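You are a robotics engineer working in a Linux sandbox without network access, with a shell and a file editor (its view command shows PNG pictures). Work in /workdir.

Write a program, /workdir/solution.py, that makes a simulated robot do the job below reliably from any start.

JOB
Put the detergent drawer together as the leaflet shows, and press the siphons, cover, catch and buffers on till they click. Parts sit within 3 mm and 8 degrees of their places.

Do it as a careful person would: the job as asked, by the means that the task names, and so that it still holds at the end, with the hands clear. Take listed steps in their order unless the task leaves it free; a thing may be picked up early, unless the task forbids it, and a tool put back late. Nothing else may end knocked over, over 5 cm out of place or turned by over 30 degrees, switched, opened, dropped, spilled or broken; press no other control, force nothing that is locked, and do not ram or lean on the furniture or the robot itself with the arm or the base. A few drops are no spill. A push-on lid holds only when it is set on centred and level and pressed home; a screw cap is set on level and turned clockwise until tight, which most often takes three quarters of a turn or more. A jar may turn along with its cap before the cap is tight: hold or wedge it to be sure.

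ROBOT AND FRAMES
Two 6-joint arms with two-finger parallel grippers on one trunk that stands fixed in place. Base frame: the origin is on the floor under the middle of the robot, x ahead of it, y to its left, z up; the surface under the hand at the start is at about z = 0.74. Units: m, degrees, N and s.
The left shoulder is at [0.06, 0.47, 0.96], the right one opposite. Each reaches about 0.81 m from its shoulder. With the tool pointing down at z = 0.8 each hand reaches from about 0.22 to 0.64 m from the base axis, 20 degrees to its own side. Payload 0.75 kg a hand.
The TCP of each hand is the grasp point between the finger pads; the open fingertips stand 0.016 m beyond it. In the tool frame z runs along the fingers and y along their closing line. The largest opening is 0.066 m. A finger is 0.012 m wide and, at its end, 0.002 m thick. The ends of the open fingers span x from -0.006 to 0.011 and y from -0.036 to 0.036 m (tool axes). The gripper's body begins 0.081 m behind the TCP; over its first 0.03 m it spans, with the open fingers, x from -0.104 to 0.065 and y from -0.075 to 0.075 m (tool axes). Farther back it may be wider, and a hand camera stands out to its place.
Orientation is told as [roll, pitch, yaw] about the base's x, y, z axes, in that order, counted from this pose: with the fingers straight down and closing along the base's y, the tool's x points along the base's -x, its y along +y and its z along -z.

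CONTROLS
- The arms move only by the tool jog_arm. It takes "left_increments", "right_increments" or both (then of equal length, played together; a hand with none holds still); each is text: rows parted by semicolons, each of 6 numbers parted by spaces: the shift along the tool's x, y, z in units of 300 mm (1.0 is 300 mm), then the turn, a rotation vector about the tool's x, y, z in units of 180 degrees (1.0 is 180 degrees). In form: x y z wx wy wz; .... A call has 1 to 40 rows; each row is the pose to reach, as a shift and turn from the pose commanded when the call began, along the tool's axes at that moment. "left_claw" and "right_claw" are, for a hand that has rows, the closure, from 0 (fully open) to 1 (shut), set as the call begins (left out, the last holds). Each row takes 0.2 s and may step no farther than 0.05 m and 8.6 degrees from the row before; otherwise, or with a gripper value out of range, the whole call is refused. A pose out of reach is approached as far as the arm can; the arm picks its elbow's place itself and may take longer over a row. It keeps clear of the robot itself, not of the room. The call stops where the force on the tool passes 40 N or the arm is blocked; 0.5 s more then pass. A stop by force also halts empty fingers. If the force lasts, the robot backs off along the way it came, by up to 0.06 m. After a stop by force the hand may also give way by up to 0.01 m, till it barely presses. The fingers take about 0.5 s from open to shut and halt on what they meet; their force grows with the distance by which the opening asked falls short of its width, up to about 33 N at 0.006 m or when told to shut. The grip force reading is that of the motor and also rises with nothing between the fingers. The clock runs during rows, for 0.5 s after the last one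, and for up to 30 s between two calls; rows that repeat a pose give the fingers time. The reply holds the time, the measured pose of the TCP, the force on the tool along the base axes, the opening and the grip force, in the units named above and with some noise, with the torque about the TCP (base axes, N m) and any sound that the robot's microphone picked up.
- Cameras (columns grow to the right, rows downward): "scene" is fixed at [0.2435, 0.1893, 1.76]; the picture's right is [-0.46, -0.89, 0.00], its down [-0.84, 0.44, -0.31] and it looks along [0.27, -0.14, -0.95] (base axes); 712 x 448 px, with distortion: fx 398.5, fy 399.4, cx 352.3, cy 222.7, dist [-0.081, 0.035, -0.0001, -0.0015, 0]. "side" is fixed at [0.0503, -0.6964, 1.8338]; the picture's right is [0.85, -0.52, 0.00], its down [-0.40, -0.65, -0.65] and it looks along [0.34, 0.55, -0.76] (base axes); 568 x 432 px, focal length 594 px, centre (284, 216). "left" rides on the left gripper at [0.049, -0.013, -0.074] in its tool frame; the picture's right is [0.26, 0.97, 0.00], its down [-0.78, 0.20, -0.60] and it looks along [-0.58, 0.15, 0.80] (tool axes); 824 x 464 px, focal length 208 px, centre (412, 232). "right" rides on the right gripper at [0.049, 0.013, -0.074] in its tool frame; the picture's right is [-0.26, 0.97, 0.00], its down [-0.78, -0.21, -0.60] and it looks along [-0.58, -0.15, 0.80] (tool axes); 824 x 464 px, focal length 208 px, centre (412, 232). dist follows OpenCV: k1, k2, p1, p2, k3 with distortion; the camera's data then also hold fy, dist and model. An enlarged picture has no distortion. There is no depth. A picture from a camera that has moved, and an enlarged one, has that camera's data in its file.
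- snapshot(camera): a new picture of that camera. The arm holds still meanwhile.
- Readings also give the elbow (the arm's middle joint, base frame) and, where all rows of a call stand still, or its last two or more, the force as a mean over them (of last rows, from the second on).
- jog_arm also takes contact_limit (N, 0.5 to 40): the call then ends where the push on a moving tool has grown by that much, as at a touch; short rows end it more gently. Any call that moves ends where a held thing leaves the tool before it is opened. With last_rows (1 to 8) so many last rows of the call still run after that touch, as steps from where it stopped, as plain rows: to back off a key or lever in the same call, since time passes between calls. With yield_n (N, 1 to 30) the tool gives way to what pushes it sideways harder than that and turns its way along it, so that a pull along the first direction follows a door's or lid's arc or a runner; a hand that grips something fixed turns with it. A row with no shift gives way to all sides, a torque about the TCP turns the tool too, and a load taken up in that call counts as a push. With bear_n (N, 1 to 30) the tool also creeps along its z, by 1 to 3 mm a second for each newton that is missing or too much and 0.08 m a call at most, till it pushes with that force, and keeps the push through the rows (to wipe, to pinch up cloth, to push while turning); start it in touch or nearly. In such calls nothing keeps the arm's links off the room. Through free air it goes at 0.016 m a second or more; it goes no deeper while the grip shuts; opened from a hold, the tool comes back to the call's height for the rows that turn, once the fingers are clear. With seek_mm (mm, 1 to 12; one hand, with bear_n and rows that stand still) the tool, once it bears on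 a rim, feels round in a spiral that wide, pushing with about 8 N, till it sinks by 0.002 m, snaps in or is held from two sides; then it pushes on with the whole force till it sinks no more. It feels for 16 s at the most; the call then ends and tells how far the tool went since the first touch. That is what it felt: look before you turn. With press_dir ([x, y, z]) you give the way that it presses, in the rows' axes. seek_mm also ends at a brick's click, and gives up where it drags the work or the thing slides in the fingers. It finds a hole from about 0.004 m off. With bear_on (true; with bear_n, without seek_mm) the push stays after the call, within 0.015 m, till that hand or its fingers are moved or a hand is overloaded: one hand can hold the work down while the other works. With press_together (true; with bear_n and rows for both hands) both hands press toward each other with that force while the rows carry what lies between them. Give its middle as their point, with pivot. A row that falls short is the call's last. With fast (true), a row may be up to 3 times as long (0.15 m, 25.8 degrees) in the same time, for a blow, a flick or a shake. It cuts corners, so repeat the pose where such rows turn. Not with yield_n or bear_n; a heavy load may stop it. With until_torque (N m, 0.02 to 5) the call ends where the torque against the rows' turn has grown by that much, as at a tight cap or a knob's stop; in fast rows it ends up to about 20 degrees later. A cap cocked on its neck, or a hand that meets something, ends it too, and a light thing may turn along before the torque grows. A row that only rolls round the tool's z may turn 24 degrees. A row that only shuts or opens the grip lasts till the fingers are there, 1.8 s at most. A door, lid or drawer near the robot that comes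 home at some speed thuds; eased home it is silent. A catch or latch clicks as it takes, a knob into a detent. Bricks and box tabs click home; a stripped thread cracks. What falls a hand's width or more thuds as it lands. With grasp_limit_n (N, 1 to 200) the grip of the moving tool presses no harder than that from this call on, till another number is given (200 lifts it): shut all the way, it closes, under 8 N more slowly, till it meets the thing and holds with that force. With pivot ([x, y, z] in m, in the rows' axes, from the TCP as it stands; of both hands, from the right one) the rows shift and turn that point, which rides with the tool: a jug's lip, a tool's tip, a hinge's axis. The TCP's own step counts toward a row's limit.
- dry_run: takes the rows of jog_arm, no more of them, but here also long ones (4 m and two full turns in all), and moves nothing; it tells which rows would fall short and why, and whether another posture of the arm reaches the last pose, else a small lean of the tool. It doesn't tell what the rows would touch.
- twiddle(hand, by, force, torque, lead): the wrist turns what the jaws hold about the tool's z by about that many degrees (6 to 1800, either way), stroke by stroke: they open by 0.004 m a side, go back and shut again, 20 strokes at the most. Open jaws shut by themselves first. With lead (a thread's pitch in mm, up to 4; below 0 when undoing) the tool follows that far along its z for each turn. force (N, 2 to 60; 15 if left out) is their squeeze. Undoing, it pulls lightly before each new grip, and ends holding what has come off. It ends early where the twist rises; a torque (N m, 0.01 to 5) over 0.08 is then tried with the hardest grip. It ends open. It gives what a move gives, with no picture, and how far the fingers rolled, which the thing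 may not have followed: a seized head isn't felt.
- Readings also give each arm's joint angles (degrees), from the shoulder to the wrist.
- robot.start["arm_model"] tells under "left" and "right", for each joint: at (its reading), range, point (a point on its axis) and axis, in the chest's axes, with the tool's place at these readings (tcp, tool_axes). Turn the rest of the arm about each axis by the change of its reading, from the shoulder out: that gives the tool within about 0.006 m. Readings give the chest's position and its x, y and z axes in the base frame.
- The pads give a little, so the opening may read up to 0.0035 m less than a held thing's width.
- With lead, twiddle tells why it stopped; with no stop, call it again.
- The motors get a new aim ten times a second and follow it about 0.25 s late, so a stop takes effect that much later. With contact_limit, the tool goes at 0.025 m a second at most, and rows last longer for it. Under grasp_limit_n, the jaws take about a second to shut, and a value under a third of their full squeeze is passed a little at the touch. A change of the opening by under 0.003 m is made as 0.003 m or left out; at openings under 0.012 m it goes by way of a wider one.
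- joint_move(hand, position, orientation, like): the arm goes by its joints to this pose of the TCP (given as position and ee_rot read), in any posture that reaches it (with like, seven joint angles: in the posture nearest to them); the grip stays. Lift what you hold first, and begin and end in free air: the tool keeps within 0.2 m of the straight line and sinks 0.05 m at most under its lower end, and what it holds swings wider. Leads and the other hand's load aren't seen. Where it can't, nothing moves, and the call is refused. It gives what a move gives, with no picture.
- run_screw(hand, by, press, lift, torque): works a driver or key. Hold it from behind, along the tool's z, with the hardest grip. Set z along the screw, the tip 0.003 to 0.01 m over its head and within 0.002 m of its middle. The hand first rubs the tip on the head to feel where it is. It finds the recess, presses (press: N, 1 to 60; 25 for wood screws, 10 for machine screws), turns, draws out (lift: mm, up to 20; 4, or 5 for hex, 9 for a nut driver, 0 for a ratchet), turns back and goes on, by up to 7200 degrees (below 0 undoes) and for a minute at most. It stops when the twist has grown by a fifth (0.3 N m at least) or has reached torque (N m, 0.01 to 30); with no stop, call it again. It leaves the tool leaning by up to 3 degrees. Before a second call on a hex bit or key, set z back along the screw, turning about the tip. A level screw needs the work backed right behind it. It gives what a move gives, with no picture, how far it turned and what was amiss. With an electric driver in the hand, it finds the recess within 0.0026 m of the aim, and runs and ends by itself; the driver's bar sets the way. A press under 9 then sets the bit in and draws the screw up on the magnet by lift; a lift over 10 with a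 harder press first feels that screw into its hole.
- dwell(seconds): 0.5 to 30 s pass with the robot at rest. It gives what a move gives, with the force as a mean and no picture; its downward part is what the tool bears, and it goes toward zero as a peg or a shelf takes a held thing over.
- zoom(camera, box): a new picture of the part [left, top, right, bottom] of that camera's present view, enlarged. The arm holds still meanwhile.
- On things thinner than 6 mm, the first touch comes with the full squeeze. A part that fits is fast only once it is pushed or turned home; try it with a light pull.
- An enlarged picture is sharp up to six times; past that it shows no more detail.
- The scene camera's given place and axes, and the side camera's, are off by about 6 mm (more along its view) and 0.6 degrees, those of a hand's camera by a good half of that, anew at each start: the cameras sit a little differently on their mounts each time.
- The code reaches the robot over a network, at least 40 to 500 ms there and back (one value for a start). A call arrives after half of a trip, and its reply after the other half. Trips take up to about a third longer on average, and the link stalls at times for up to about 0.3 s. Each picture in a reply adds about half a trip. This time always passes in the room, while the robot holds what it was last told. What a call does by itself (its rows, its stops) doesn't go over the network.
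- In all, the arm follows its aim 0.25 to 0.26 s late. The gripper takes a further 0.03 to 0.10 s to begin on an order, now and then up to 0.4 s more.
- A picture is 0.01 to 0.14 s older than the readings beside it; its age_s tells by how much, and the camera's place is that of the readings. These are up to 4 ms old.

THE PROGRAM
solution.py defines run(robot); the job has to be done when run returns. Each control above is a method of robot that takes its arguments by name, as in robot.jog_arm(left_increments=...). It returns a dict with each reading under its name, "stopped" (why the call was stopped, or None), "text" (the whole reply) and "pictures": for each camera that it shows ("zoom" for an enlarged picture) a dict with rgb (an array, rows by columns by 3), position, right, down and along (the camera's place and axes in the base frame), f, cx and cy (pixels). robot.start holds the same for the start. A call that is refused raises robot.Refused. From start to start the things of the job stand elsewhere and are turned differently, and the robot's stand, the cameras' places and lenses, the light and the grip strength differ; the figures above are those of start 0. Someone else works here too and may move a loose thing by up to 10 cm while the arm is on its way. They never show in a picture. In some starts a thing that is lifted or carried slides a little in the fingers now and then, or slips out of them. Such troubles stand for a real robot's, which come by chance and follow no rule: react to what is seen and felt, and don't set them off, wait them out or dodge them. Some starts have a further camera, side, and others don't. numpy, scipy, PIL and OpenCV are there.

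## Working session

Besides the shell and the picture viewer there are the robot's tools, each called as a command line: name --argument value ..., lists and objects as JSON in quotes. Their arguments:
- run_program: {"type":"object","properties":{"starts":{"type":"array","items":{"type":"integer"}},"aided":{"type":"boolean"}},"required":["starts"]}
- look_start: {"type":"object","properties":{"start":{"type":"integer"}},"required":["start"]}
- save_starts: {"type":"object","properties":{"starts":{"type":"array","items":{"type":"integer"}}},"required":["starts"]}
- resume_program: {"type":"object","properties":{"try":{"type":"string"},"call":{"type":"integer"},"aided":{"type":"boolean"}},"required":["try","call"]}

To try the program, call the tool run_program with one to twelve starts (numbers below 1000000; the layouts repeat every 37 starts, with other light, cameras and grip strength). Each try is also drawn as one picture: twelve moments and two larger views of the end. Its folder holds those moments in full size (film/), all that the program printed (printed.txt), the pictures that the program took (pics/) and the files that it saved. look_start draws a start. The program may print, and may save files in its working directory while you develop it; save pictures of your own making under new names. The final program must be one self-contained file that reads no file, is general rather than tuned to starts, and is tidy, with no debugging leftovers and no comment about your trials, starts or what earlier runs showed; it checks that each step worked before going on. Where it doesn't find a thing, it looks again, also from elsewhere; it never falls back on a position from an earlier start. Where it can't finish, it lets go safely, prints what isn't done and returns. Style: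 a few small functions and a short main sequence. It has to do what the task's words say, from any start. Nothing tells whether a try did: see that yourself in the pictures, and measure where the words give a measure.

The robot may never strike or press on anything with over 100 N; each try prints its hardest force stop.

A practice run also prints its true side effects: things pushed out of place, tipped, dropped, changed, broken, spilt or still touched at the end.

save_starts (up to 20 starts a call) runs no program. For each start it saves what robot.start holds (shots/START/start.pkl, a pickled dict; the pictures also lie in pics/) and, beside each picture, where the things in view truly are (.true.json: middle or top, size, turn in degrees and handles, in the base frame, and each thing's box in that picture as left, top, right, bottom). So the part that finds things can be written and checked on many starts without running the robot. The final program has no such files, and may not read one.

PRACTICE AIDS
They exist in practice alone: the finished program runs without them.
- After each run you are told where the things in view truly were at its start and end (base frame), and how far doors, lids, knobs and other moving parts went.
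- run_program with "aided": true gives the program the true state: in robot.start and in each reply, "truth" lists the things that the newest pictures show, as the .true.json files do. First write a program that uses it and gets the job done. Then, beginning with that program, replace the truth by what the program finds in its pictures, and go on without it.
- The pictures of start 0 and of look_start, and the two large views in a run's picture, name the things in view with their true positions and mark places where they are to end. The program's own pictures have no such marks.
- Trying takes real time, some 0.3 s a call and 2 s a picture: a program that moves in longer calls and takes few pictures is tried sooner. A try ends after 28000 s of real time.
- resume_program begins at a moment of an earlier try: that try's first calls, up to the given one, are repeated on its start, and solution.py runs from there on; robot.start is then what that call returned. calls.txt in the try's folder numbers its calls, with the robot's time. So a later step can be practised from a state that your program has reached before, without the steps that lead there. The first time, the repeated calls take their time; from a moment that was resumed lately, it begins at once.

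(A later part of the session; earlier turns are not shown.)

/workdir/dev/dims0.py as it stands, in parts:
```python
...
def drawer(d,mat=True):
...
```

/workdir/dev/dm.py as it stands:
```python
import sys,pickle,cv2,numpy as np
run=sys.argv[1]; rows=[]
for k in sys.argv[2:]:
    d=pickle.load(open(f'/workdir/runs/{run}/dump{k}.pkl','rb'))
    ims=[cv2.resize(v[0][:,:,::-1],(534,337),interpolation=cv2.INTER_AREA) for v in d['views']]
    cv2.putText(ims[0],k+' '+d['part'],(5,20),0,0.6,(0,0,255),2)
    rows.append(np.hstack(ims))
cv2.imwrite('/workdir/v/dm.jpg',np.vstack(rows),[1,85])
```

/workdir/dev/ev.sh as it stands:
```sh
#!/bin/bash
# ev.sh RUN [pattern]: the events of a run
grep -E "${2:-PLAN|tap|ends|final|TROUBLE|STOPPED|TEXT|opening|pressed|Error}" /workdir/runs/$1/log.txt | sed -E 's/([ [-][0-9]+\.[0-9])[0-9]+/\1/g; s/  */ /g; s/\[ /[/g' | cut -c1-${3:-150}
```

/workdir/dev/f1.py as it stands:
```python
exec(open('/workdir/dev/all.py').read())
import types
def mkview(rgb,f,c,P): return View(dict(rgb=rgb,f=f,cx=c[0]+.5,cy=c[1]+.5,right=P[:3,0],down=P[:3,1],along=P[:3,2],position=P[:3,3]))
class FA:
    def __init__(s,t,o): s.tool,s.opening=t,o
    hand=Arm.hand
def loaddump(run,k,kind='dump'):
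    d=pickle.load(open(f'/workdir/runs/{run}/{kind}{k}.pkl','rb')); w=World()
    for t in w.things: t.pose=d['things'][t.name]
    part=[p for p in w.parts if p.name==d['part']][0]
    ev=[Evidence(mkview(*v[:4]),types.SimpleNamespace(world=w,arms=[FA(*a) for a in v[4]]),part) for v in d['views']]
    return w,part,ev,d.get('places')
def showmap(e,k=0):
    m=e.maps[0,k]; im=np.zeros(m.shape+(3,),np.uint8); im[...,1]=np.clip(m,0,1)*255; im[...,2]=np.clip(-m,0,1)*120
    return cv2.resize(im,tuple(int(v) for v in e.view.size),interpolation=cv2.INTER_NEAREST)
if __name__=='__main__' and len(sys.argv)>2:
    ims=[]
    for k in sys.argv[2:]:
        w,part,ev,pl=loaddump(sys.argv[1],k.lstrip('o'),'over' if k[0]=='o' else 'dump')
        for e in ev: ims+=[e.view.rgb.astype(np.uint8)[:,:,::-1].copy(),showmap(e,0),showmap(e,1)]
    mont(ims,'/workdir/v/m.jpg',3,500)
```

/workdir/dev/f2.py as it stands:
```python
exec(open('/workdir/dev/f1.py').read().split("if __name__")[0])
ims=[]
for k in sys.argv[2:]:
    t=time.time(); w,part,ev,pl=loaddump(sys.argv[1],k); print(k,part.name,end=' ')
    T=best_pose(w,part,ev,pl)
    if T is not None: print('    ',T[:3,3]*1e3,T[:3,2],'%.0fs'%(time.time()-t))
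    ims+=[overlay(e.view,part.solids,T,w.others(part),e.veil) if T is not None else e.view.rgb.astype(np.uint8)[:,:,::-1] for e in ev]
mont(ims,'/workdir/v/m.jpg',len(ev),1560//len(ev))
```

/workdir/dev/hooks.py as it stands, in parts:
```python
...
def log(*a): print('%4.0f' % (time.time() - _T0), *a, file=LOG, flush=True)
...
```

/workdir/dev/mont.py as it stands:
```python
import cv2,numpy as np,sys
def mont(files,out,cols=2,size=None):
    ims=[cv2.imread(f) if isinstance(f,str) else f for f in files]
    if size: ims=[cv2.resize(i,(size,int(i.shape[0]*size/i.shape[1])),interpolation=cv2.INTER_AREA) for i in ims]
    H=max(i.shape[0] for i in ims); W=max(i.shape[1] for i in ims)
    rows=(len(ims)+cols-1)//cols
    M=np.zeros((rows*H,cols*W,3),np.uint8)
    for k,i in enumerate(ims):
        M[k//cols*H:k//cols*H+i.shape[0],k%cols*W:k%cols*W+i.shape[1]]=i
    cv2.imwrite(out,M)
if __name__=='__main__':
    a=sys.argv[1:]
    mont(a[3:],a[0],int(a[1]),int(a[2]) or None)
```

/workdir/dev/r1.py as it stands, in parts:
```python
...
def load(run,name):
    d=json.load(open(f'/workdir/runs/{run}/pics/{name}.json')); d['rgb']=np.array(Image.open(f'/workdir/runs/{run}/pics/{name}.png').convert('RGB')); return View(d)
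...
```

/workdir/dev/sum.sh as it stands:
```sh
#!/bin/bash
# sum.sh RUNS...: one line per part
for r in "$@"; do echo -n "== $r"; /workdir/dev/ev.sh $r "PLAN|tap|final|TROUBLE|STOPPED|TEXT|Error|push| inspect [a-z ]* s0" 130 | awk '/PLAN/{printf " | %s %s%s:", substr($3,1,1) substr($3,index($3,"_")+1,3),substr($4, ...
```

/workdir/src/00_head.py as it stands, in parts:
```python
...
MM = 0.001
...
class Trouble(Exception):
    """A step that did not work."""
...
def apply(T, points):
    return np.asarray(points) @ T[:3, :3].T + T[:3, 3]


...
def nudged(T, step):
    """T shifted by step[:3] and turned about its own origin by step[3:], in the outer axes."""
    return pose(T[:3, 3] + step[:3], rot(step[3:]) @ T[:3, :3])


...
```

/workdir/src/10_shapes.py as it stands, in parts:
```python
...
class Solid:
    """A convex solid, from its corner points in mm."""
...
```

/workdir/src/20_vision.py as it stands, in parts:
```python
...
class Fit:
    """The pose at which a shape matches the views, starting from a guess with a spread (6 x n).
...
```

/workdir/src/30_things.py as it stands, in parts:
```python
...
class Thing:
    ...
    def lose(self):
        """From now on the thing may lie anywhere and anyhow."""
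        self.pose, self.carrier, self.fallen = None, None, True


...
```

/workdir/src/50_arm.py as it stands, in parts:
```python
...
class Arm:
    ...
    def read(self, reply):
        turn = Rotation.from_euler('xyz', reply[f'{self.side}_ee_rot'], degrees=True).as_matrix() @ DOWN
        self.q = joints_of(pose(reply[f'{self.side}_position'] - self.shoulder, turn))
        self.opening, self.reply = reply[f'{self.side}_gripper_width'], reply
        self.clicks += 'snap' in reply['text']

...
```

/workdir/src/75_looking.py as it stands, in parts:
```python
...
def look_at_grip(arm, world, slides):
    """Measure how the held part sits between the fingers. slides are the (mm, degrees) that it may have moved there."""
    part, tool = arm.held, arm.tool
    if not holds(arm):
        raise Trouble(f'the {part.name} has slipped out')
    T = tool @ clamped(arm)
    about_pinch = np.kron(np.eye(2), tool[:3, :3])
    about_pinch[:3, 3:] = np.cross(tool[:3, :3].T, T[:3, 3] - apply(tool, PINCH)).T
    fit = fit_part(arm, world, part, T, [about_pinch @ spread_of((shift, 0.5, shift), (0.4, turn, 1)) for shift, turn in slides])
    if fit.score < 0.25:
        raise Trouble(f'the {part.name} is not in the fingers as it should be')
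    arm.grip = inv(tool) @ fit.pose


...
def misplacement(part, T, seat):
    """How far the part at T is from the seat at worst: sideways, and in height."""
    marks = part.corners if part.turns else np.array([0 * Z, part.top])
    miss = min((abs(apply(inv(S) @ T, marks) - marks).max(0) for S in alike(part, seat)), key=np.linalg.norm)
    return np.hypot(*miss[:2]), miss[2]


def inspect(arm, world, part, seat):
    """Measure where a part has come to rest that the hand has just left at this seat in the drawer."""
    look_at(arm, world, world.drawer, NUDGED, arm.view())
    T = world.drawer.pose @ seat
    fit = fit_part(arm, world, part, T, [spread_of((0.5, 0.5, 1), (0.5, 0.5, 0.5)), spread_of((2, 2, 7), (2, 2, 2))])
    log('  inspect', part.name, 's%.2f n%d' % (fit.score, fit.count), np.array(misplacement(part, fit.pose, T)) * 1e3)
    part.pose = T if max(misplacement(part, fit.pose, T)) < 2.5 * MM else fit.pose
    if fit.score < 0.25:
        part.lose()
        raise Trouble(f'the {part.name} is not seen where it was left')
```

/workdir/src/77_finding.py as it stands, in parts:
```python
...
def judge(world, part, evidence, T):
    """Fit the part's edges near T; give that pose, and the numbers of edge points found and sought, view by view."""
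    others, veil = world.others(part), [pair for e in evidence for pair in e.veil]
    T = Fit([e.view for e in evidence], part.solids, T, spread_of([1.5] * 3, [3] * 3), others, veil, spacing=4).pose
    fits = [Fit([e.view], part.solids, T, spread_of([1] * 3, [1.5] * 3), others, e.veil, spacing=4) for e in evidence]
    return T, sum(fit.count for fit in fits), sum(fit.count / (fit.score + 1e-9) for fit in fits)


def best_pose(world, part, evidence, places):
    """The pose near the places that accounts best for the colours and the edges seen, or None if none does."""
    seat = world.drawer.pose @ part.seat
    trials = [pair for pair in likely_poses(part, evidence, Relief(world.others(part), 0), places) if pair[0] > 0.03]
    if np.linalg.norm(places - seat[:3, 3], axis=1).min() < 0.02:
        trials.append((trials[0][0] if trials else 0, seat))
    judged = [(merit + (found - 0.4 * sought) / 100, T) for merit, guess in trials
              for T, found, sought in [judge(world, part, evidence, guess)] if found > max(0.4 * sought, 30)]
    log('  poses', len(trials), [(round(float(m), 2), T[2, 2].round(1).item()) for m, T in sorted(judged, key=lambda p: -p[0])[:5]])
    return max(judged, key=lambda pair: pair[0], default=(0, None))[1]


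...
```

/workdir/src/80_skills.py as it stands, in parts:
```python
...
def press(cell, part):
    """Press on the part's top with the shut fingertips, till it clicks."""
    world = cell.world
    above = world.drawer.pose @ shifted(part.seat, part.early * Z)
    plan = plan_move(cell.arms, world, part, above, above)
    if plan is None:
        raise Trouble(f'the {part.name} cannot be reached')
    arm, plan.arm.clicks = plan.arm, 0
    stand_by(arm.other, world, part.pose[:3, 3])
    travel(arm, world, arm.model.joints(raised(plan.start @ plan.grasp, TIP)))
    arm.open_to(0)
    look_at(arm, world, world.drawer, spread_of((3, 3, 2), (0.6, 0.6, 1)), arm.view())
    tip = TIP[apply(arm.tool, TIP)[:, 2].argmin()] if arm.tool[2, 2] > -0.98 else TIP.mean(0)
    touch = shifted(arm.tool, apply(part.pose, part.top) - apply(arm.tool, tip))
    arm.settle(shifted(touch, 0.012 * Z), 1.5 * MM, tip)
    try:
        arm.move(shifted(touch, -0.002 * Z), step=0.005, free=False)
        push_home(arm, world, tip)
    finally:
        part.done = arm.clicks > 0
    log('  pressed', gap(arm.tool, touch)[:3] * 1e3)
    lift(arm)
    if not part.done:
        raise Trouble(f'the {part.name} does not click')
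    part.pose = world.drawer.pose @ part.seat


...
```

run_program --starts '[45,46,47,48,49,50]'

```text
start 45: the program ran to its end; ended at 824 s after 599 calls; force stops 0; side effects: none; picture: runs/037_start45/film.png
truly, at the start (base frame, m): long divider middle [0.574, 0.302, 0.768], turned 2.0 degrees; long divider middle [0.576, 0.255, 0.768], turned 2.0 degrees; liquid gate middle [0.621, -0.22, 0.776], turned -90.0 degrees; prewash baffle middle [0.669, -0.22, 0.776], turned -90.0 degrees; powder sieve middle [0.627, -0.328, 0.771], turned -102.0 degrees; drawer front middle [0.638, 0.41, 0.77], turned -115.0 degrees; blue siphon middle [0.531, -0.172, 0.76], turned -93.0 degrees; pink siphon middle [0.544, -0.261, 0.76], turned -65.0 degrees; softener cover middle [0.545, -0.341, 0.749], turned -90.0 degrees; rubber buffer middle [0.377, -0.166, 0.748], turned -75.0 degrees; rubber buffer middle [0.418, -0.223, 0.748], turned -92.0 degrees; release catch middle [0.393, -0.304, 0.749], turned -70.0 degrees; gate holder middle [0.645, -0.22, 0.748], turned -90.0 degrees; detergent drawer middle [0.55, 0.018, 0.773], turned -90.0 degrees; leaflet middle [0.825, -0.11, 0.873], turned -88.0 degrees
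truly, at the end (base frame, m): long divider middle [0.519, 0.015, 0.77], turned -92.0 degrees; long divider middle [0.564, 0.014, 0.77], turned 89.0 degrees; liquid gate middle [0.497, -0.005, 0.778], turned -2.0 degrees; prewash baffle middle [0.587, 0.033, 0.778], turned -1.0 degrees; powder sieve middle [0.584, -0.06, 0.778], turned -91.0 degrees; drawer front middle [0.545, 0.147, 0.778], turned -92.0 degrees; blue siphon middle [0.54, -0.07, 0.768], turned -88.0 degrees; pink siphon middle [0.543, 0.076, 0.768], turned -54.0 degrees; softener cover middle [0.54, -0.052, 0.802], turned -92.0 degrees; rubber buffer middle [0.588, -0.115, 0.787], turned -33.0 degrees; rubber buffer middle [0.488, -0.112, 0.787], turned -35.0 degrees; release catch middle [0.538, -0.114, 0.788], turned -91.0 degrees
The drawer is put together.
real 1152

start 46: the program ran to its end; ended at 942 s after 567 calls; force stops 0; side effects: none; picture: runs/037_start46/film.png
truly, at the start (base frame, m): long divider middle [0.549, 0.289, 0.768], turned -3.0 degrees; long divider middle [0.547, 0.241, 0.768], turned -3.0 degrees; liquid gate middle [0.646, -0.214, 0.776], turned -88.0 degrees; prewash baffle middle [0.694, -0.212, 0.776], turned -88.0 degrees; powder sieve middle [0.754, -0.299, 0.771], turned -76.0 degrees; drawer front middle [0.503, 0.413, 0.77], turned -54.0 degrees; blue siphon middle [0.532, -0.175, 0.76], turned -103.0 degrees; pink siphon middle [0.436, -0.172, 0.76], turned -117.0 degrees; softener cover middle [0.655, -0.332, 0.749], turned -69.0 degrees; rubber buffer middle [0.566, -0.228, 0.748], turned -76.0 degrees; rubber buffer middle [0.398, -0.163, 0.748], turned -101.0 degrees; release catch middle [0.464, -0.331, 0.749],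 turned -53.0 degrees; detergent drawer middle [0.55, 0.018, 0.773], turned -90.0 degrees
truly, at the end (base frame, m): long divider middle [0.519, 0.016, 0.77], turned -92.0 degrees; long divider middle [0.564, 0.014, 0.77], turned 88.0 degrees; liquid gate middle [0.496, -0.004, 0.778], turned -2.0 degrees; prewash baffle middle [0.586, 0.033, 0.778], turned -1.0 degrees; powder sieve middle [0.583, -0.059, 0.778], turned -92.0 degrees; drawer front middle [0.545, 0.148, 0.778], turned -92.0 degrees; blue siphon middle [0.539, -0.069, 0.768], turned -118.0 degrees; pink siphon middle [0.543, 0.077, 0.768], turned 31.0 degrees; softener cover middle [0.54, -0.051, 0.802], turned -92.0 degrees; rubber buffer middle [0.488, -0.111, 0.787], turned -15.0 degrees; rubber buffer middle [0.588, -0.114, 0.787], turned -46.0 degrees; release catch middle [0.538, -0.113, 0.788], turned 89.0 degrees
The drawer is put together.
real 1229

start 47: the program ran to its end; ended at 1737 s after 825 calls; force stops 0; side effects: none; picture: runs/037_start47/film.png
truly, at the start (base frame, m): long divider middle [0.552, 0.18, 0.768], turned -1.0 degrees; long divider middle [0.551, 0.132, 0.768], turned -1.0 degrees; liquid gate middle [0.677, -0.305, 0.776], turned -107.0 degrees; prewash baffle middle [0.723, -0.319, 0.776], turned -107.0 degrees; powder sieve middle [0.695, -0.413, 0.771], turned -104.0 degrees; drawer front middle [0.637, 0.258, 0.77], turned -106.0 degrees; blue siphon middle [0.596, -0.307, 0.76], turned -113.0 degrees; pink siphon middle [0.556, -0.305, 0.76], turned -102.0 degrees; softener cover middle [0.621, -0.434, 0.749], turned -82.0 degrees; rubber buffer middle [0.393, -0.213, 0.748], turned -86.0 degrees; rubber buffer middle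 [0.414, -0.289, 0.748], turned -65.0 degrees; release catch middle [0.38, -0.346, 0.749], turned -114.0 degrees; detergent drawer middle [0.55, -0.082, 0.773], turned -90.0 degrees; divider holder middle [0.552, 0.158, 0.748], turned -91.0 degrees; gate holder middle [0.7, -0.312, 0.748], turned -107.0 degrees
truly, at the end (base frame, m): long divider middle [0.523, -0.082, 0.77], turned -91.0 degrees; long divider middle [0.568, -0.082, 0.77], turned 89.0 degrees; liquid gate middle [0.5, -0.101, 0.778], turned -1.0 degrees; prewash baffle middle [0.591, -0.062, 0.778], turned -1.0 degrees; powder sieve middle [0.695, -0.413, 0.771], turned -104.0 degrees; drawer front middle [0.637, 0.258, 0.77], turned -106.0 degrees; blue siphon middle [0.596, -0.307, 0.76], turned -113.0 degrees; pink siphon middle [0.547, -0.02, 0.77], turned -60.0 degrees; softener cover middle [0.621, -0.434, 0.749], turned -82.0 degrees; rubber buffer middle [0.438, -0.344, 0.748], turned -106.0 degrees; rubber buffer middle [0.414, -0.289, 0.748], turned -65.0 degrees; release catch middle [0.38, -0.346, 0.749], turned -114.0 degrees
Trouble: the pink siphon is not seen where it was left.
Trouble: the pink siphon is not to be seen.
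Trouble: the pink siphon is not to be seen.
Trouble: the pink siphon is not to be seen.
Trouble: the pink siphon is not to be seen.
Trouble: the pink siphon is not to be seen.
Trouble: the pink siphon is not to be seen.
Trouble: the pink siphon is not to be seen.
Trouble: the pink siphon is not to be seen.
Trouble: the pink siphon is not to be seen.
Not done: pink siphon, blue siphon, cover, sieve, far buffer, near buffer, catch, front.
real 1894

start 48: the program ran to its end; ended at 1031 s after 601 calls; force stops 0; side effects: none; picture: runs/037_start48/film.png
truly, at the start (base frame, m): long divider middle [0.512, 0.286, 0.768], turned -1.0 degrees; long divider middle [0.511, 0.238, 0.768], turned -1.0 degrees; liquid gate middle [0.612, -0.205, 0.776], turned -99.0 degrees; prewash baffle middle [0.66, -0.213, 0.776], turned -99.0 degrees; powder sieve middle [0.646, -0.338, 0.771], turned -96.0 degrees; drawer front middle [0.58, 0.377, 0.77], turned -115.0 degrees; blue siphon middle [0.54, -0.2, 0.76], turned -73.0 degrees; pink siphon middle [0.524, -0.268, 0.76], turned -123.0 degrees; softener cover middle [0.57, -0.35, 0.749], turned -106.0 degrees; rubber buffer middle [0.348, -0.13, 0.748], turned -110.0 degrees; rubber buffer middle [0.447, -0.269, 0.748], turned -101.0 degrees; release catch middle [0.416, -0.164, 0.749], turned -71.0 degrees; detergent drawer middle [0.55, 0.018, 0.773], turned -90.0 degrees; divider holder middle [0.512, 0.264, 0.748], turned -91.0 degrees; gate holder middle [0.636, -0.209, 0.748], turned -99.0 degrees
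truly, at the end (base frame, m): long divider middle [0.52, 0.014, 0.77], turned -92.0 degrees; long divider middle [0.564, 0.013, 0.77], turned 88.0 degrees; liquid gate middle [0.497, -0.005, 0.778], turned -3.0 degrees; prewash baffle middle [0.587, 0.032, 0.778], turned -3.0 degrees; powder sieve middle [0.584, -0.061, 0.778], turned -93.0 degrees; drawer front middle [0.548, 0.146, 0.778], turned -93.0 degrees; blue siphon middle [0.539, -0.07, 0.768], turned -59.0 degrees; pink siphon middle [0.545, 0.076, 0.768], turned -138.0 degrees; softener cover middle [0.539, -0.052, 0.802], turned -93.0 degrees; rubber buffer middle [0.487, -0.112, 0.787], turned -95.0 degrees; rubber buffer middle [0.587, -0.116, 0.787], turned -32.0 degrees; release catch middle [0.537, -0.114, 0.788], turned -93.0 degrees
Trouble: the fingers did not close on the near buffer.
The drawer is put together.
real 1379

start 49: the program ran to its end; ended at 997 s after 574 calls; force stops 0; side effects: none; picture: runs/037_start49/film.png
truly, at the start (base frame, m): long divider middle [0.45, 0.3, 0.768], turned 2.0 degrees; long divider middle [0.452, 0.252, 0.768], turned 2.0 degrees; liquid gate middle [0.636, -0.21, 0.776], turned -100.0 degrees; prewash baffle middle [0.683, -0.218, 0.776], turned -100.0 degrees; powder sieve middle [0.695, -0.308, 0.771], turned -114.0 degrees; drawer front middle [0.467, 0.404, 0.77], turned -64.0 degrees; blue siphon middle [0.557, -0.186, 0.76], turned -76.0 degrees; pink siphon middle [0.569, -0.251, 0.76], turned -83.0 degrees; softener cover middle [0.587, -0.331, 0.749], turned -110.0 degrees; rubber buffer middle [0.416, -0.049, 0.748], turned -60.0 degrees; rubber buffer middle [0.38, -0.185, 0.748], turned -118.0 degrees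; release catch middle [0.495, -0.34, 0.749], turned -67.0 degrees; divider holder middle [0.451, 0.279, 0.748], turned -88.0 degrees; detergent drawer middle [0.55, 0.018, 0.773], turned -90.0 degrees
truly, at the end (base frame, m): long divider middle [0.522, 0.016, 0.77], turned -91.0 degrees; long divider middle [0.567, 0.014, 0.77], turned 89.0 degrees; liquid gate middle [0.5, -0.004, 0.778], turned -1.0 degrees; prewash baffle middle [0.59, 0.033, 0.778], turned -1.0 degrees; powder sieve middle [0.588, -0.059, 0.778], turned -91.0 degrees; drawer front middle [0.547, 0.148, 0.778], turned -92.0 degrees; blue siphon middle [0.542, -0.069, 0.768], turned -86.0 degrees; pink siphon middle [0.546, 0.077, 0.768], turned -75.0 degrees; softener cover middle [0.543, -0.051, 0.802], turned -91.0 degrees; rubber buffer middle [0.491, -0.112, 0.787], turned -24.0 degrees; rubber buffer middle [0.591, -0.114, 0.787], turned -73.0 degrees; release catch middle [0.541, -0.113, 0.788], turned 89.0 degrees
The drawer is put together.
real 1324

start 50: the program ran to its end; ended at 1105 s after 633 calls; force stops 0; side effects: none; picture: runs/037_start50/film.png
truly, at the start (base frame, m): long divider middle [0.56, 0.29, 0.768], turned 5.0 degrees; long divider middle [0.564, 0.242, 0.768], turned 5.0 degrees; liquid gate middle [0.623, -0.219, 0.776], turned -94.0 degrees; prewash baffle middle [0.67, -0.223, 0.776], turned -94.0 degrees; powder sieve middle [0.659, -0.315, 0.771], turned -56.0 degrees; drawer front middle [0.448, 0.397, 0.77], turned -58.0 degrees; blue siphon middle [0.523, -0.201, 0.76], turned -94.0 degrees; pink siphon middle [0.562, -0.275, 0.76], turned -84.0 degrees; softener cover middle [0.587, -0.35, 0.749], turned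 -92.0 degrees; rubber buffer middle [0.403, -0.142, 0.748], turned -66.0 degrees; rubber buffer middle [0.441, -0.22, 0.748], turned -93.0 degrees; release catch middle [0.383, -0.272, 0.749], turned -121.0 degrees; detergent drawer middle [0.55, 0.018, 0.773], turned -90.0 degrees; divider holder middle [0.562, 0.269, 0.748], turned -85.0 degrees
truly, at the end (base frame, m): long divider middle [0.523, 0.014, 0.77], turned -91.0 degrees; long divider middle [0.567, 0.014, 0.77], turned 89.0 degrees; liquid gate middle [0.5, -0.005, 0.778], turned 0.0 degrees; prewash baffle middle [0.589, 0.034, 0.778], turned -1.0 degrees; powder sieve middle [0.588, -0.06, 0.778], turned -91.0 degrees; drawer front middle [0.547, 0.147, 0.778], turned -91.0 degrees; blue siphon middle [0.544, -0.07, 0.768], turned -82.0 degrees; pink siphon middle [0.546, 0.076, 0.768], turned -111.0 degrees; softener cover middle [0.544, -0.052, 0.802], turned -91.0 degrees; rubber buffer middle [0.494, -0.113, 0.787], turned -16.0 degrees; rubber buffer middle [0.594, -0.115, 0.787], turned -35.0 degrees; release catch middle [0.544, -0.114, 0.788], turned -90.0 degrees
Trouble: the fingers did not close on the near divider.
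The drawer is put together.
real 1439
```

```bash
cd /workdir; dev/sum.sh 037_start4{5,6,8,9} 037_start50 | cut -c1-700; grep -n -B12 -A3 "inspect pink" runs/037_start47/log.txt | grep -v move | cut -c1-150; grep -E "poses" runs/037_start47/log.txt | head -4 | cut -c1-150; ls runs/037_start47/dump* | wc -l
```

```text
== 037_start45 | fdiv l0:t 0.1/0.1 I.69[0.3,0.2] | ndiv l0:t -0.0/0.6 I.580.4,] | ggat r-8:t -0.2/0.0 I.40[1.2,0.5] | ybaf r-24:t -1.2/-0.6 I.57[1.1,1.1] | psip r-20:t 12.7/12.9 I.27[0.6,1.8] @10 | bsip r0:t 13.7/13.9 I.39[1.6,4.2] @14 | ccov r0:t @14 | ssie r0:t 0.6/0.9 I.66[1.4,0.9] | fbuf r0:t @10 | nbuf r0:t @14 | ccat r0:t @18 | ffro l-4:t -0.2/3.8 I.81[0.8,4.2] | ffro l-4:t 0.3/1.9 I.78[1.0,1.8]
== 037_start46 | fdiv l0:t 0.0/0.0 I.77[0.5,0.2] | ndiv l0:t -0.0/-0.0 I.65[0.4,0.3] | ggat r-16:t -0.4/-0.2 I.58[1.2,0.6] | ybaf r-32:t -0.7/-0.4 I.63[1.2,1.2] | psip r28:t 14.7/14.9 I.27[0.9,0.4] @14 | bsip r0:t 11.6/11.7 I.47[2.1,2.0] @6 | ccov r-8:t @14 | ssie r-40:t 0.8/1.5 I.67[1.4,1.0] | fbuf r0:t @18 | nbuf r0:t @18 | ccat r0:t @14 | ffro l-4:t -0.0/0.7 I.770.4,]
== 037_start48 | fdiv l0:t -0.0/0.0 I.700.2,] | ndiv l0:t -0.3/0.5 I.60[0.3,0.3] | ggat r-12:t -0.2/-0.1 I.48[1.0,0.6] | ybaf r-24:tt -0.7/-0.5 I.57[1.4,1.2] | psip r-24:t 10.7/10.9 I.43[0.5,0.8] @10 | bsip r0:t 11.1/11.2 I.37[1.5,2.6] @18 | ccov r0:t @10 | ssie r-8:t 0.5/1.0 I.67[0.5,0.7] | fbuf r0:t @10 | nbuf r0: << 974 TROUBLE the fingers did not close on the near buffer >> | nbuf r0:t @18 | ccat r0:t @14 | ffro l-4:t -0.0/0.6 I.76[0.3,0.6]
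== 037_start49 | fdiv l0:t -0.0/0.0 I.73[0.5,0.1] | ndiv l0:t -0.0/0.1 I.59[0.5,0.2] | ggat r-20:t -0.5/-0.2 I.53[0.7,0.4] | ybaf r-32:t -0.7/-0.4 I.52[1.0,1.3] | psip r-24:t 10.2/10.3 I.40[0.7,1.1] @18 | bsip r0:t 13.7/14.3 I.45[1.6,3.5] @10 | ccov r0:t @14 | ssie r-28:t 0.1/1.7 I.66[0.6,0.5] | fbuf r0:t @10 | nbuf r0:t @10 | ccat r0:t @14 | ffro l-4:t 0.8/1.6 I.68[1.0,0.7]
== 037_start50 | fdiv l0:t -0.0/0.0 I.76[0.6,0.2] | ndiv l0: << 313 TROUBLE the fingers did not close on the near divider >> | ndiv l0:t -0.2/-0.2 I.65[0.5,0.1] | ggat r-16:t -0.4/-0.3 I.56[1.2,0.3] | ybaf r-28:tt -1.0/-0.5 I.63[1.1,1.2] | psip r-32:t 12.6/12.8 I.57[0.7,1.4] @6 | bsip r0:t 9.9/10.0 I.48[2.0,2.5] @10 | ccov r0:t @10 | ssie r-16:t 0.7/1.3 I.71[1.7,0.3] | fbuf r0:ttt | nbuf r0:t @10 | ccat r0:t @14 | ffro l0:t 0.3/1.0 I.73[1.5,0.8]
522- 666   fit 316 locate  s0.79 n528 [ 0.7 -1.7  0.7] [0.2 0.2 0. ] 0.6s
523- 666   fit 317 locate  s0.77 n532 [-0.  0. -0.] [0. 0. 0.] 0.7s
524- 667   fit 318 fit_part pink siphon s0.29 n44 [-0.6 -0.6  0.4] [-0.5  0.8 -0.3] 0.4s
525- 667   final pink siphon 12.17524455293846 12.570654850756286
526- 667   rel [-0.86 -1.75 12.37 -0.89  1.1  -1.  ]
528- 674   fit 319 look_at drawer s0.64 n260 [-0.7 -0.   0.3] [ 0.  -0.   0.1] 0.3s
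529- 675   fit 320 look_at drawer s0.64 n260 [-0. -0. -0.] [-0. -0.  0.] 0.3s
530- 677   fit 321 locate  s0.77 n574 [ 0.9 -1.4  0.4] [0.3 0.2 0.1] 0.5s
531- 677   fit 322 locate  s0.76 n585 [-0.  0. -0.] [ 0.  0. -0.] 0.3s
532- 678   fit 323 fit_part pink siphon s0.18 n30 [ 0.1 -0.8 -0.6] [-0.3  0.5 -0. ] 0.2s
533- 678   fit 324 fit_part pink siphon s0.17 n29 [-1.3 -0.8  1.8] [0.2 1.7 0.5] 0.2s
534: 678   inspect pink siphon s0.18 n30 [0.77 0.64]
535- 678 TROUBLE the pink siphon is not seen where it was left ['  File "solution.py", line 1253, in inspect']
 757   poses 2 []
 877   poses 2 []
 997   poses 2 []
1084   poses 2 []
11
```

```bash
cd /workdir/runs/037_start47; python3 /workdir/dev/dm.py 037_start47 1; python3 - <<'E'
import cv2,numpy as np,sys
sys.path.insert(0,'/workdir/dev')
from mont import mont
d=cv2.imread('/workdir/v/dm.jpg'); h=d.shape[0]
mont(['f318_0.jpg','f323_0.jpg','f323_1.jpg','../037_start46/'+[f"f{int(l.split()[2]):03d}_0.jpg" for l in open('../037_start46/log.txt') if 'fit_part pink' in l][-2]]+[cv2.resize(d[:,k*534:(k+1)*534],(712,449)) for k in range(4)],'/workdir/v/m.jpg',3,600)
E
```

```text
(no output)
```

View /workdir/v/m.jpg

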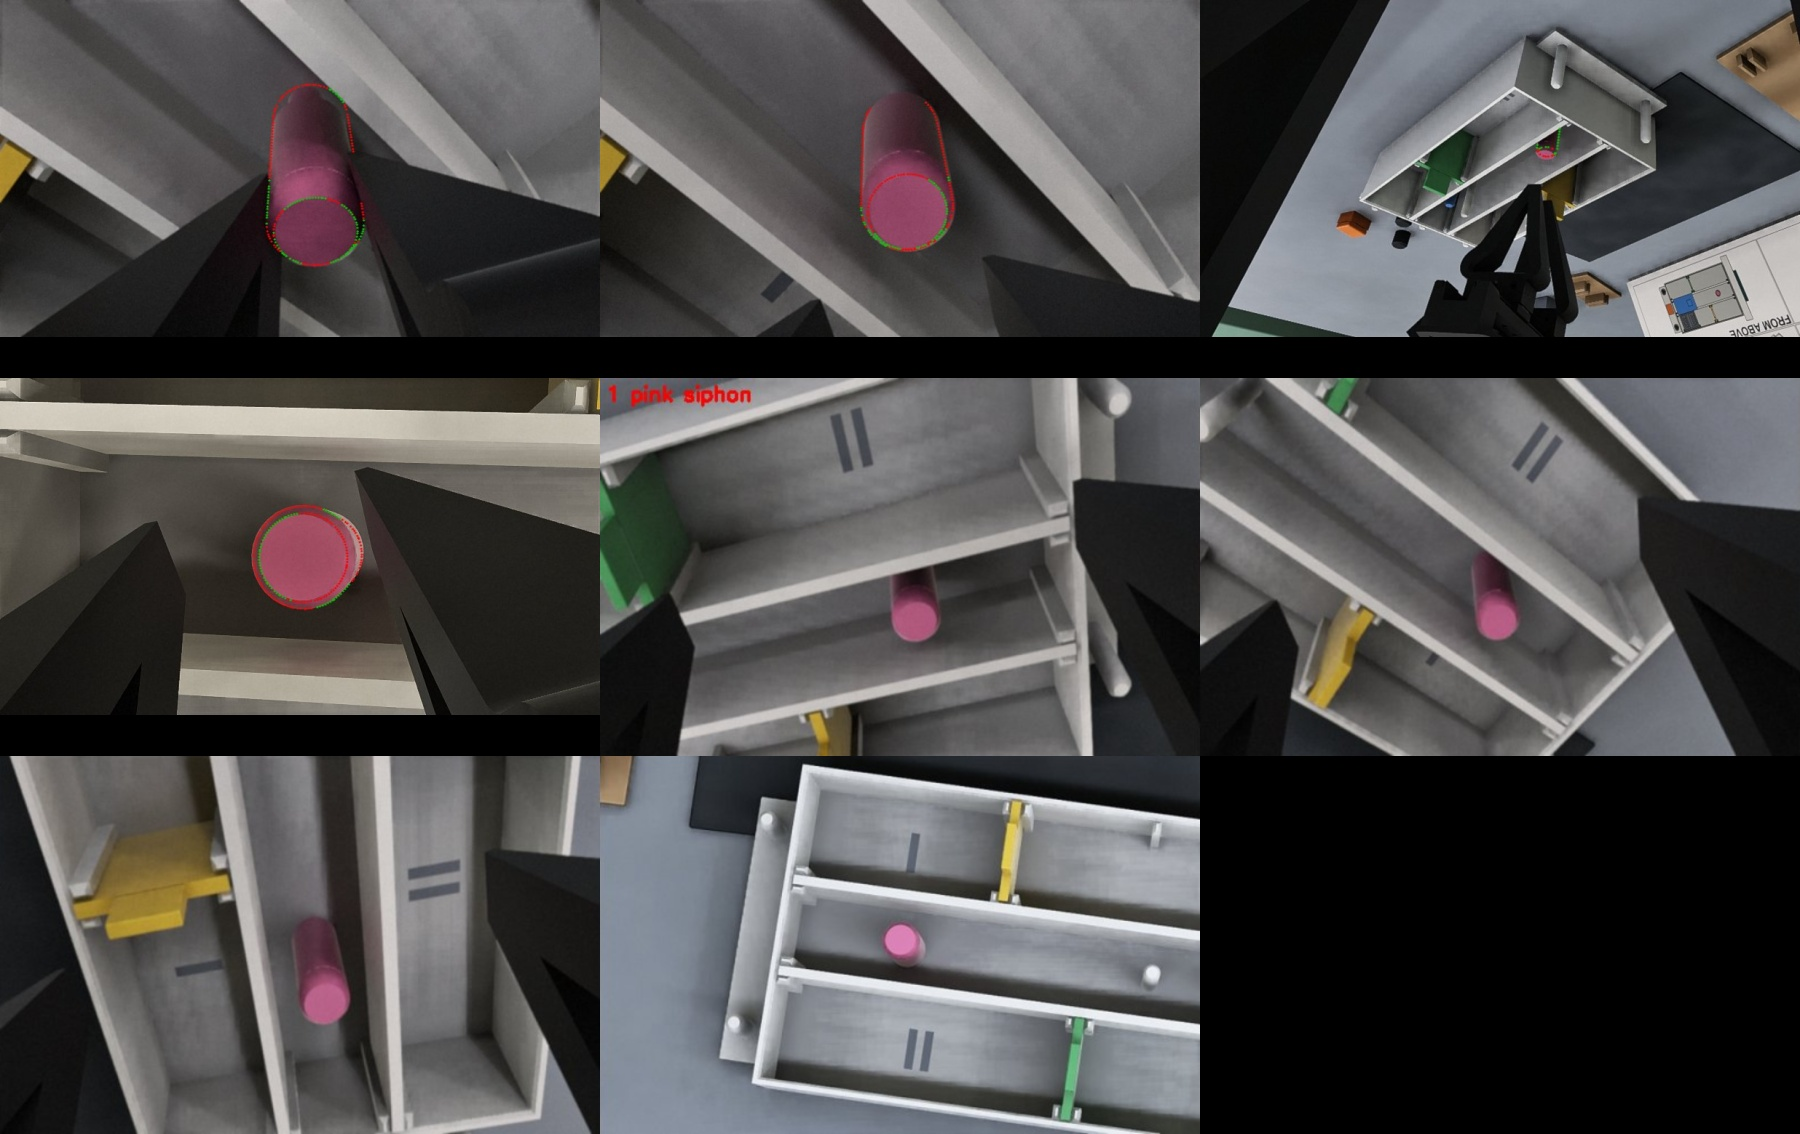

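```bash
cd /workdir; ls -la runs/037_start45/fits.pkl; cat > dev/g0.py <<'E'
exec(open('/workdir/dev/f1.py').read().split("if __name__")[0])
def records(run):
    V,S,R={}, {}, []
    with open(f'/workdir/runs/{run}/fits.pkl','rb') as f:
        while True:
            try: r=pickle.load(f)
            except Exception: break
            if isinstance(r,dict): R.append(r)
            elif r[0]=='view': V[r[1]]=r[2]
            else: S[r[1]]=Solid(r[2]/MM,r[3],r[4])
    for r in R: r['V'],r['S'],r['run']=V,S,run
    return R
def views_of(r,scale=lambda k,f:1):
    out=[]
    for k,(n,f,c,P) in enumerate(r['views']):
        rgb=cv2.imdecode(r['V'][n],1); s=scale(k,f)
        if s!=1:
            rgb=cv2.resize(rgb,None,fx=s,fy=s,interpolation=cv2.INTER_AREA); f,c=f*s,(c+.5)*s-.5
        out.append(mkview(rgb,f,c,P))
    return out
def refit(r,views=None,guess=None,**kw):
    S=r['S']; L=lambda ids:[S[i] for i in ids]
    return Fit(views or views_of(r),L(r['solids']),r['guess'] if guess is None else guess,r['spread'],[(L(a),T) for a,T in r['others']],[(L(a),T) for a,T in r['veil']],**{**r['kw'],**kw})
E
cat > dev/g1.py <<'E'
exec(open('/workdir/dev/g0.py').read())
D=collections.defaultdict(list)
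for run in sys.argv[1:]:
    last=None
    for r in records(run):
        if r['where']=='judge': continue
        key=(r['caller'],r['where'],r['name'].replace('far ','').replace('near ','')); ident=(key,r['views'][0][0])
        if ident==last: D[key][-1]=max(D[key][-1],r['score']) if r['where'] in('fit_part','measure') else r['score']
        else: D[key].append(r['score'])
        last=ident
for k in sorted(D):
    v=np.sort(D[k]); print('%-14s %-10s %-15s n%3d'%(*k,len(v)),v[:3],'med %.2f'%np.median(v))
E
python3 dev/g1.py 037_start4{5,6,7,8,9} 037_start50
```

```text
-rw-r--r-- 1 agent agent 42256544 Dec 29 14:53 runs/037_start45/fits.pkl
enter          look_at    drawer          n 67 [0.6  0.62 0.63] med 0.75
find_drawer    measure    drawer          n 41 [0.75 0.77 0.77] med 0.81
find_mount     find_mount                 n 24 [0.78 0.81 0.83] med 0.87
inspect        fit_part   blue siphon     n  5 [0.37 0.4  0.45] med 0.45
inspect        fit_part   divider         n 13 [0.57 0.58 0.58] med 0.66
inspect        fit_part   front           n  6 [0.69 0.74 0.76] med 0.76
inspect        fit_part   green gate      n  6 [0.4  0.48 0.5 ] med 0.51
inspect        fit_part   pink siphon     n  6 [0.18 0.27 0.29] med 0.36
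inspect        fit_part   sieve           n  5 [0.66 0.67 0.67] med 0.67
inspect        fit_part   yellow baffle   n  6 [0.53 0.56 0.58] med 0.58
inspect        look_at    drawer          n 47 [0.63 0.64 0.65] med 0.73
look_at_grip   fit_part   blue siphon     n 20 [0.36 0.36 0.36] med 0.42
look_at_grip   fit_part   buffer          n 36 [0.38 0.38 0.39] med 0.45
look_at_grip   fit_part   catch           n 15 [0.54 0.55 0.55] med 0.58
look_at_grip   fit_part   cover           n 15 [0.5  0.5  0.53] med 0.58
look_at_grip   fit_part   divider         n 95 [0.51 0.54 0.54] med 0.62
look_at_grip   fit_part   front           n 42 [0.58 0.58 0.59] med 0.67
look_at_grip   fit_part   green gate      n 24 [0.44 0.45 0.46] med 0.52
look_at_grip   fit_part   pink siphon     n 24 [0.29 0.3  0.32] med 0.40
look_at_grip   fit_part   sieve           n 20 [0.51 0.53 0.53] med 0.63
look_at_grip   fit_part   yellow baffle   n 26 [0.51 0.52 0.52] med 0.56
look_at_work   look_at    drawer          n246 [0.56 0.6  0.61] med 0.73
press          look_at    drawer          n 10 [0.69 0.71 0.72] med 0.73
search         measure    blue siphon     n 16 [0.58 0.6  0.61] med 0.63
search         measure    buffer          n 33 [0.78 0.78 0.78] med 0.80
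search         measure    catch           n 17 [0.65 0.66 0.66] med 0.66
search         measure    cover           n 16 [0.75 0.78 0.78] med 0.81
search         measure    divider         n 13 [0.59 0.73 0.77] med 0.84
search         measure    divider holder  n 18 [0.39 0.52 0.54] med 0.69
search         measure    front           n 17 [0.61 0.66 0.67] med 0.74
search         measure    gate holder     n 17 [0.48 0.48 0.49] med 0.69
search         measure    green gate      n  7 [0.62 0.63 0.63] med 0.67
search         measure    mat             n  6 [0.9  0.91 0.91] med 0.92
search         measure    pink siphon     n  7 [0.59 0.6  0.6 ] med 0.60
search         measure    sieve           n 16 [0.7  0.75 0.76] med 0.76
search         measure    yellow baffle   n  7 [0.71 0.72 0.72] med 0.72
sighting       locate                     n144 [0.57 0.58 0.58] med 0.73
take_hold      look_at    blue siphon     n  5 [0.51 0.51 0.53] med 0.53
take_hold      look_at    buffer          n 15 [0.69 0.72 0.72] med 0.74
take_hold      look_at    catch           n  5 [0.62 0.68 0.69] med 0.69
take_hold      look_at    cover           n  5 [0.66 0.68 0.69] med 0.69
take_hold      look_at    divider         n  2 [0.85 0.86] med 0.86
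take_hold      look_at    divider holder  n 11 [0.55 0.55 0.57] med 0.63
take_hold      look_at    drawer          n 14 [0.64 0.65 0.67] med 0.72
take_hold      look_at    front           n  5 [0.64 0.76 0.79] med 0.79
take_hold      look_at    gate holder     n 12 [0.56 0.58 0.59] med 0.66
take_hold      look_at    pink siphon     n  6 [0.47 0.5  0.52] med 0.53
take_hold      look_at    sieve           n  5 [0.63 0.65 0.67] med 0.67
watch          locate                     n364 [0.62 0.62 0.63] med 0.77
```

```bash
cd /workdir; cat > dev/g2.py <<'E'
exec(open('/workdir/dev/g0.py').read())
from multiprocessing import Pool
def job(run):
    D=collections.defaultdict(list); last=None; rng=np.random.default_rng(0)
    for r in records(run):
        if r['where']!='fit_part' or r['views'][0][0]==last: continue
        last=r['views'][0][0]; name=r['name'].split()[-1]
        if name in('divider','front') and rng.random()<0.75: continue
        row=[]
        a=rng.uniform(0,6.3); G=nudged(r['guess'],np.r_[0.012*np.cos(a),0.012*np.sin(a),0,0.4*np.sin(a),0.4*np.cos(a),0])
        for s,sp in ((1,4),(0.667,3),(0.5,3)):
            V=views_of(r,lambda k,f: min(1,s*1244/f) if k==0 else 1)
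            f=refit(r,V,spacing=sp); g=refit(r,V,G,spacing=sp)
            mid=[0,0,0]; d=np.linalg.norm(apply(f.pose,mid)-apply(r['pose'],mid))*1e3
            row+=[f.score,g.score,d]
        D[r['caller'],name].append(row)
    return dict(D)
D=collections.defaultdict(list)
for d in Pool(2).map(job,sys.argv[1:]):
    for k in d: D[k]+=d[k]
for k in sorted(D):
    A=np.array(D[k]); print('%-13s %-8s n%3d'%(*k,len(A)),' | '.join('T %.2f %.2f F %.2f %.2f d %.1f %.1f'%(A[:,j].min(),np.median(A[:,j]),np.median(A[:,j+1]),A[:,j+1].max(),np.median(A[:,j+2]),A[:,j+2].max()) for j in (0,3,6)))
E
time OMP_NUM_THREADS=1 python3 dev/g2.py 037_start4{5,6,7,8,9} 037_start50
```

```text
inspect       baffle   n  6 T 0.51 0.57 F 0.05 0.07 d 0.0 0.3 | T 0.52 0.56 F 0.04 0.07 d 0.0 0.1 | T 0.51 0.59 F 0.04 0.07 d 0.1 0.3
inspect       divider  n  3 T 0.57 0.73 F 0.29 0.30 d 0.0 0.0 | T 0.58 0.73 F 0.28 0.30 d 0.0 0.0 | T 0.58 0.73 F 0.28 0.30 d 0.0 0.0
inspect       front    n  1 T 0.76 0.76 F 0.15 0.15 d 0.0 0.0 | T 0.75 0.75 F 0.15 0.15 d 0.0 0.0 | T 0.75 0.75 F 0.15 0.15 d 0.0 0.0
inspect       gate     n  6 T 0.40 0.51 F 0.04 0.06 d 0.0 0.1 | T 0.39 0.50 F 0.04 0.06 d 0.1 0.1 | T 0.46 0.52 F 0.05 0.06 d 0.1 0.2
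inspect       sieve    n  5 T 0.66 0.66 F 0.14 0.19 d 0.0 0.0 | T 0.66 0.67 F 0.14 0.19 d 0.0 0.0 | T 0.66 0.67 F 0.14 0.19 d 0.0 0.0
inspect       siphon   n 11 T 0.18 0.39 F 0.03 0.15 d 0.0 0.5 | T 0.18 0.40 F 0.03 0.15 d 0.3 6.2 | T 0.20 0.37 F 0.04 0.16 d 0.9 6.1
look_at_grip  baffle   n 26 T 0.50 0.55 F 0.05 0.08 d 0.0 0.3 | T 0.50 0.55 F 0.05 0.08 d 0.0 0.6 | T 0.50 0.55 F 0.05 0.09 d 0.0 0.6
look_at_grip  buffer   n 36 T 0.31 0.46 F 0.07 0.27 d 0.0 3.4 | T 0.36 0.46 F 0.07 0.30 d 0.1 3.5 | T 0.40 0.51 F 0.09 0.36 d 0.3 3.3
look_at_grip  catch    n 15 T 0.54 0.58 F 0.10 0.29 d 0.0 0.0 | T 0.53 0.57 F 0.09 0.29 d 0.0 0.1 | T 0.55 0.58 F 0.13 0.29 d 0.1 0.5
look_at_grip  cover    n 15 T 0.49 0.57 F 0.08 0.36 d 0.0 0.1 | T 0.49 0.57 F 0.08 0.35 d 0.0 0.0 | T 0.49 0.57 F 0.08 0.35 d 0.0 0.0
look_at_grip  divider  n 22 T 0.54 0.61 F 0.18 0.40 d 0.0 0.2 | T 0.53 0.61 F 0.18 0.39 d 0.0 0.1 | T 0.53 0.61 F 0.18 0.39 d 0.0 0.1
look_at_grip  front    n  6 T 0.60 0.67 F 0.12 0.24 d 0.0 0.1 | T 0.61 0.68 F 0.12 0.24 d 0.0 0.1 | T 0.61 0.68 F 0.12 0.24 d 0.0 0.1
look_at_grip  gate     n 24 T 0.44 0.52 F 0.05 0.09 d 0.0 0.2 | T 0.44 0.52 F 0.05 0.08 d 0.0 0.1 | T 0.45 0.51 F 0.05 0.10 d 0.0 0.3
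look_at_grip  sieve    n 20 T 0.51 0.63 F 0.10 0.19 d 0.0 0.0 | T 0.51 0.63 F 0.10 0.19 d 0.0 0.0 | T 0.51 0.63 F 0.10 0.19 d 0.0 0.0
look_at_grip  siphon   n 44 T 0.29 0.40 F 0.07 0.28 d 0.1 4.1 | T 0.29 0.40 F 0.07 0.27 d 0.1 3.2 | T 0.33 0.43 F 0.07 0.27 d 0.2 2.7
real	1m56.477s
user	3m21.261s
sys	0m1.222s
```

```bash
cd /workdir; python3 - <<'E'
def sub(f,a,b,n=1):
    s=open(f).read(); assert s.count(a)>=1,(f,a); open(f,'w').write(s.replace(a,b,n))
f='src/77_finding.py'
sub(f,'''    judged = [(merit + (found - 0.4 * sought) / 100, T) for merit, guess in trials
              for T, found, sought in [judge(world, part, evidence, guess)] if found > max(0.4 * sought, 30)]
''','''    share = 0.2 if np.ptp(part.solids[0].colour) > 100 else 0.4
    judged = [(merit + (found - share * sought) / 100, T) for merit, guess in trials
              for T, found, sought in [judge(world, part, evidence, guess)] if found > max(share * sought, 20)]
''')
f='src/75_looking.py'
sub(f,'''    if fit.score < 0.25:
        raise Trouble(f'the {part.name} is not in the fingers''','''    if fit.score < 0.18:
        raise Trouble(f'the {part.name} is not in the fingers''')
sub(f,'''    part.pose = T if max(misplacement(part, fit.pose, T)) < 2.5 * MM else fit.pose
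    if fit.score < 0.25:
        part.lose()
        raise Trouble(f'the {part.name} is not seen where it was left')
''','''    seen = fit.score > 0.25
    part.pose = fit.pose if seen and max(misplacement(part, fit.pose, T)) > 2.5 * MM else T
    if not seen and not part.clicks:
        part.lose()
        raise Trouble(f'the {part.name} is not seen where it was left')
''')
sub(f,'''    """Measure where a part has come to rest that the hand has just left at this seat in the drawer."""''','''    """Measure where a part has come to rest that was just left at this seat. If it clicks, the click will tell in doubt."""''')
f='src/80_skills.py'
sub(f,'''    if not part.done:
        raise Trouble(f'the {part.name} does not click')
''','''    if not part.done:
        part.lose()
        raise Trouble(f'the {part.name} does not click')
''')
E
sed -i 's/^    T=best_pose(w,part,ev,pl)$/    _j=judge\n    def judge(*a): r=_j(*a); print("      j",r[0][:3,2].round(1),int(r[1]),int(r[2])) if len(sys.argv)<5 else 0; return r\n    T=best_pose(w,part,ev,pl); judge=_j/' dev/f2.py; python3 dev/f2.py 037_start47 1 2;  python3 dev/f2.py 035_start40 1 4 5 6 12; python3 - <<'E'
import pickle
d=pickle.load(open('/workdir/runs/037_start47/dump1.pkl','rb')); print(d['things']['drawer'][:3,3])
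E
```

```text
1 pink siphon       j [0. 0. 1.] 73 264
      j [ 0. -0.  1.] 72 263
  poses 2 [(0.31, 1.0), (0.31, 1.0)]
     [393.97 -19.48 750.24] [0.03 0.02 1.  ] 16s
2 pink siphon       j [0. 0. 1.] 72 261
      j [-0. -0.  1.] 73 265
  poses 2 [(0.31, 1.0), (0.3, 1.0)]
     [396.37 -17.46 748.61] [-0.01 -0.03  1.  ] 15s
1 green gate   poses 16 [(1.34, -0.0), (1.3, -0.3), (1.12, -0.1), (0.81, 0.2), (0.7, 0.0)]
     [362.64 -70.63 747.71] [-0.03  1.   -0.03] 18s
4 pink siphon   poses 7 [(0.74, 0.0), (0.63, 0.1), (0.62, -0.0), (0.61, 0.1), (0.57, -0.1)]
     [429.29 103.19 751.59] [ 0.22 -0.97  0.03] 13s
5 blue siphon   poses 4 [(1.37, -0.0), (1.2, 0.0)]
     [ 357.57 -266.45  748.83] [ 0.95 -0.31 -0.03] 11s
6 cover   poses 13 [(1.32, 0.5), (1.31, 0.5), (1.3, 0.4), (1.29, 0.4), (1.28, 0.5)]
     [479.97 -72.12 763.45] [ 0.88 -0.12  0.46] 15s
12 catch   poses 6 [(2.34, -1.0), (1.47, 1.0), (1.19, 0.1), (0.97, 0.1), (0.86, 0.0)]
     [ 298.79 -306.21  757.45] [-0.01 -0.   -1.  ] 10s
[ 0.39620009 -0.08006175  0.74206781]
```

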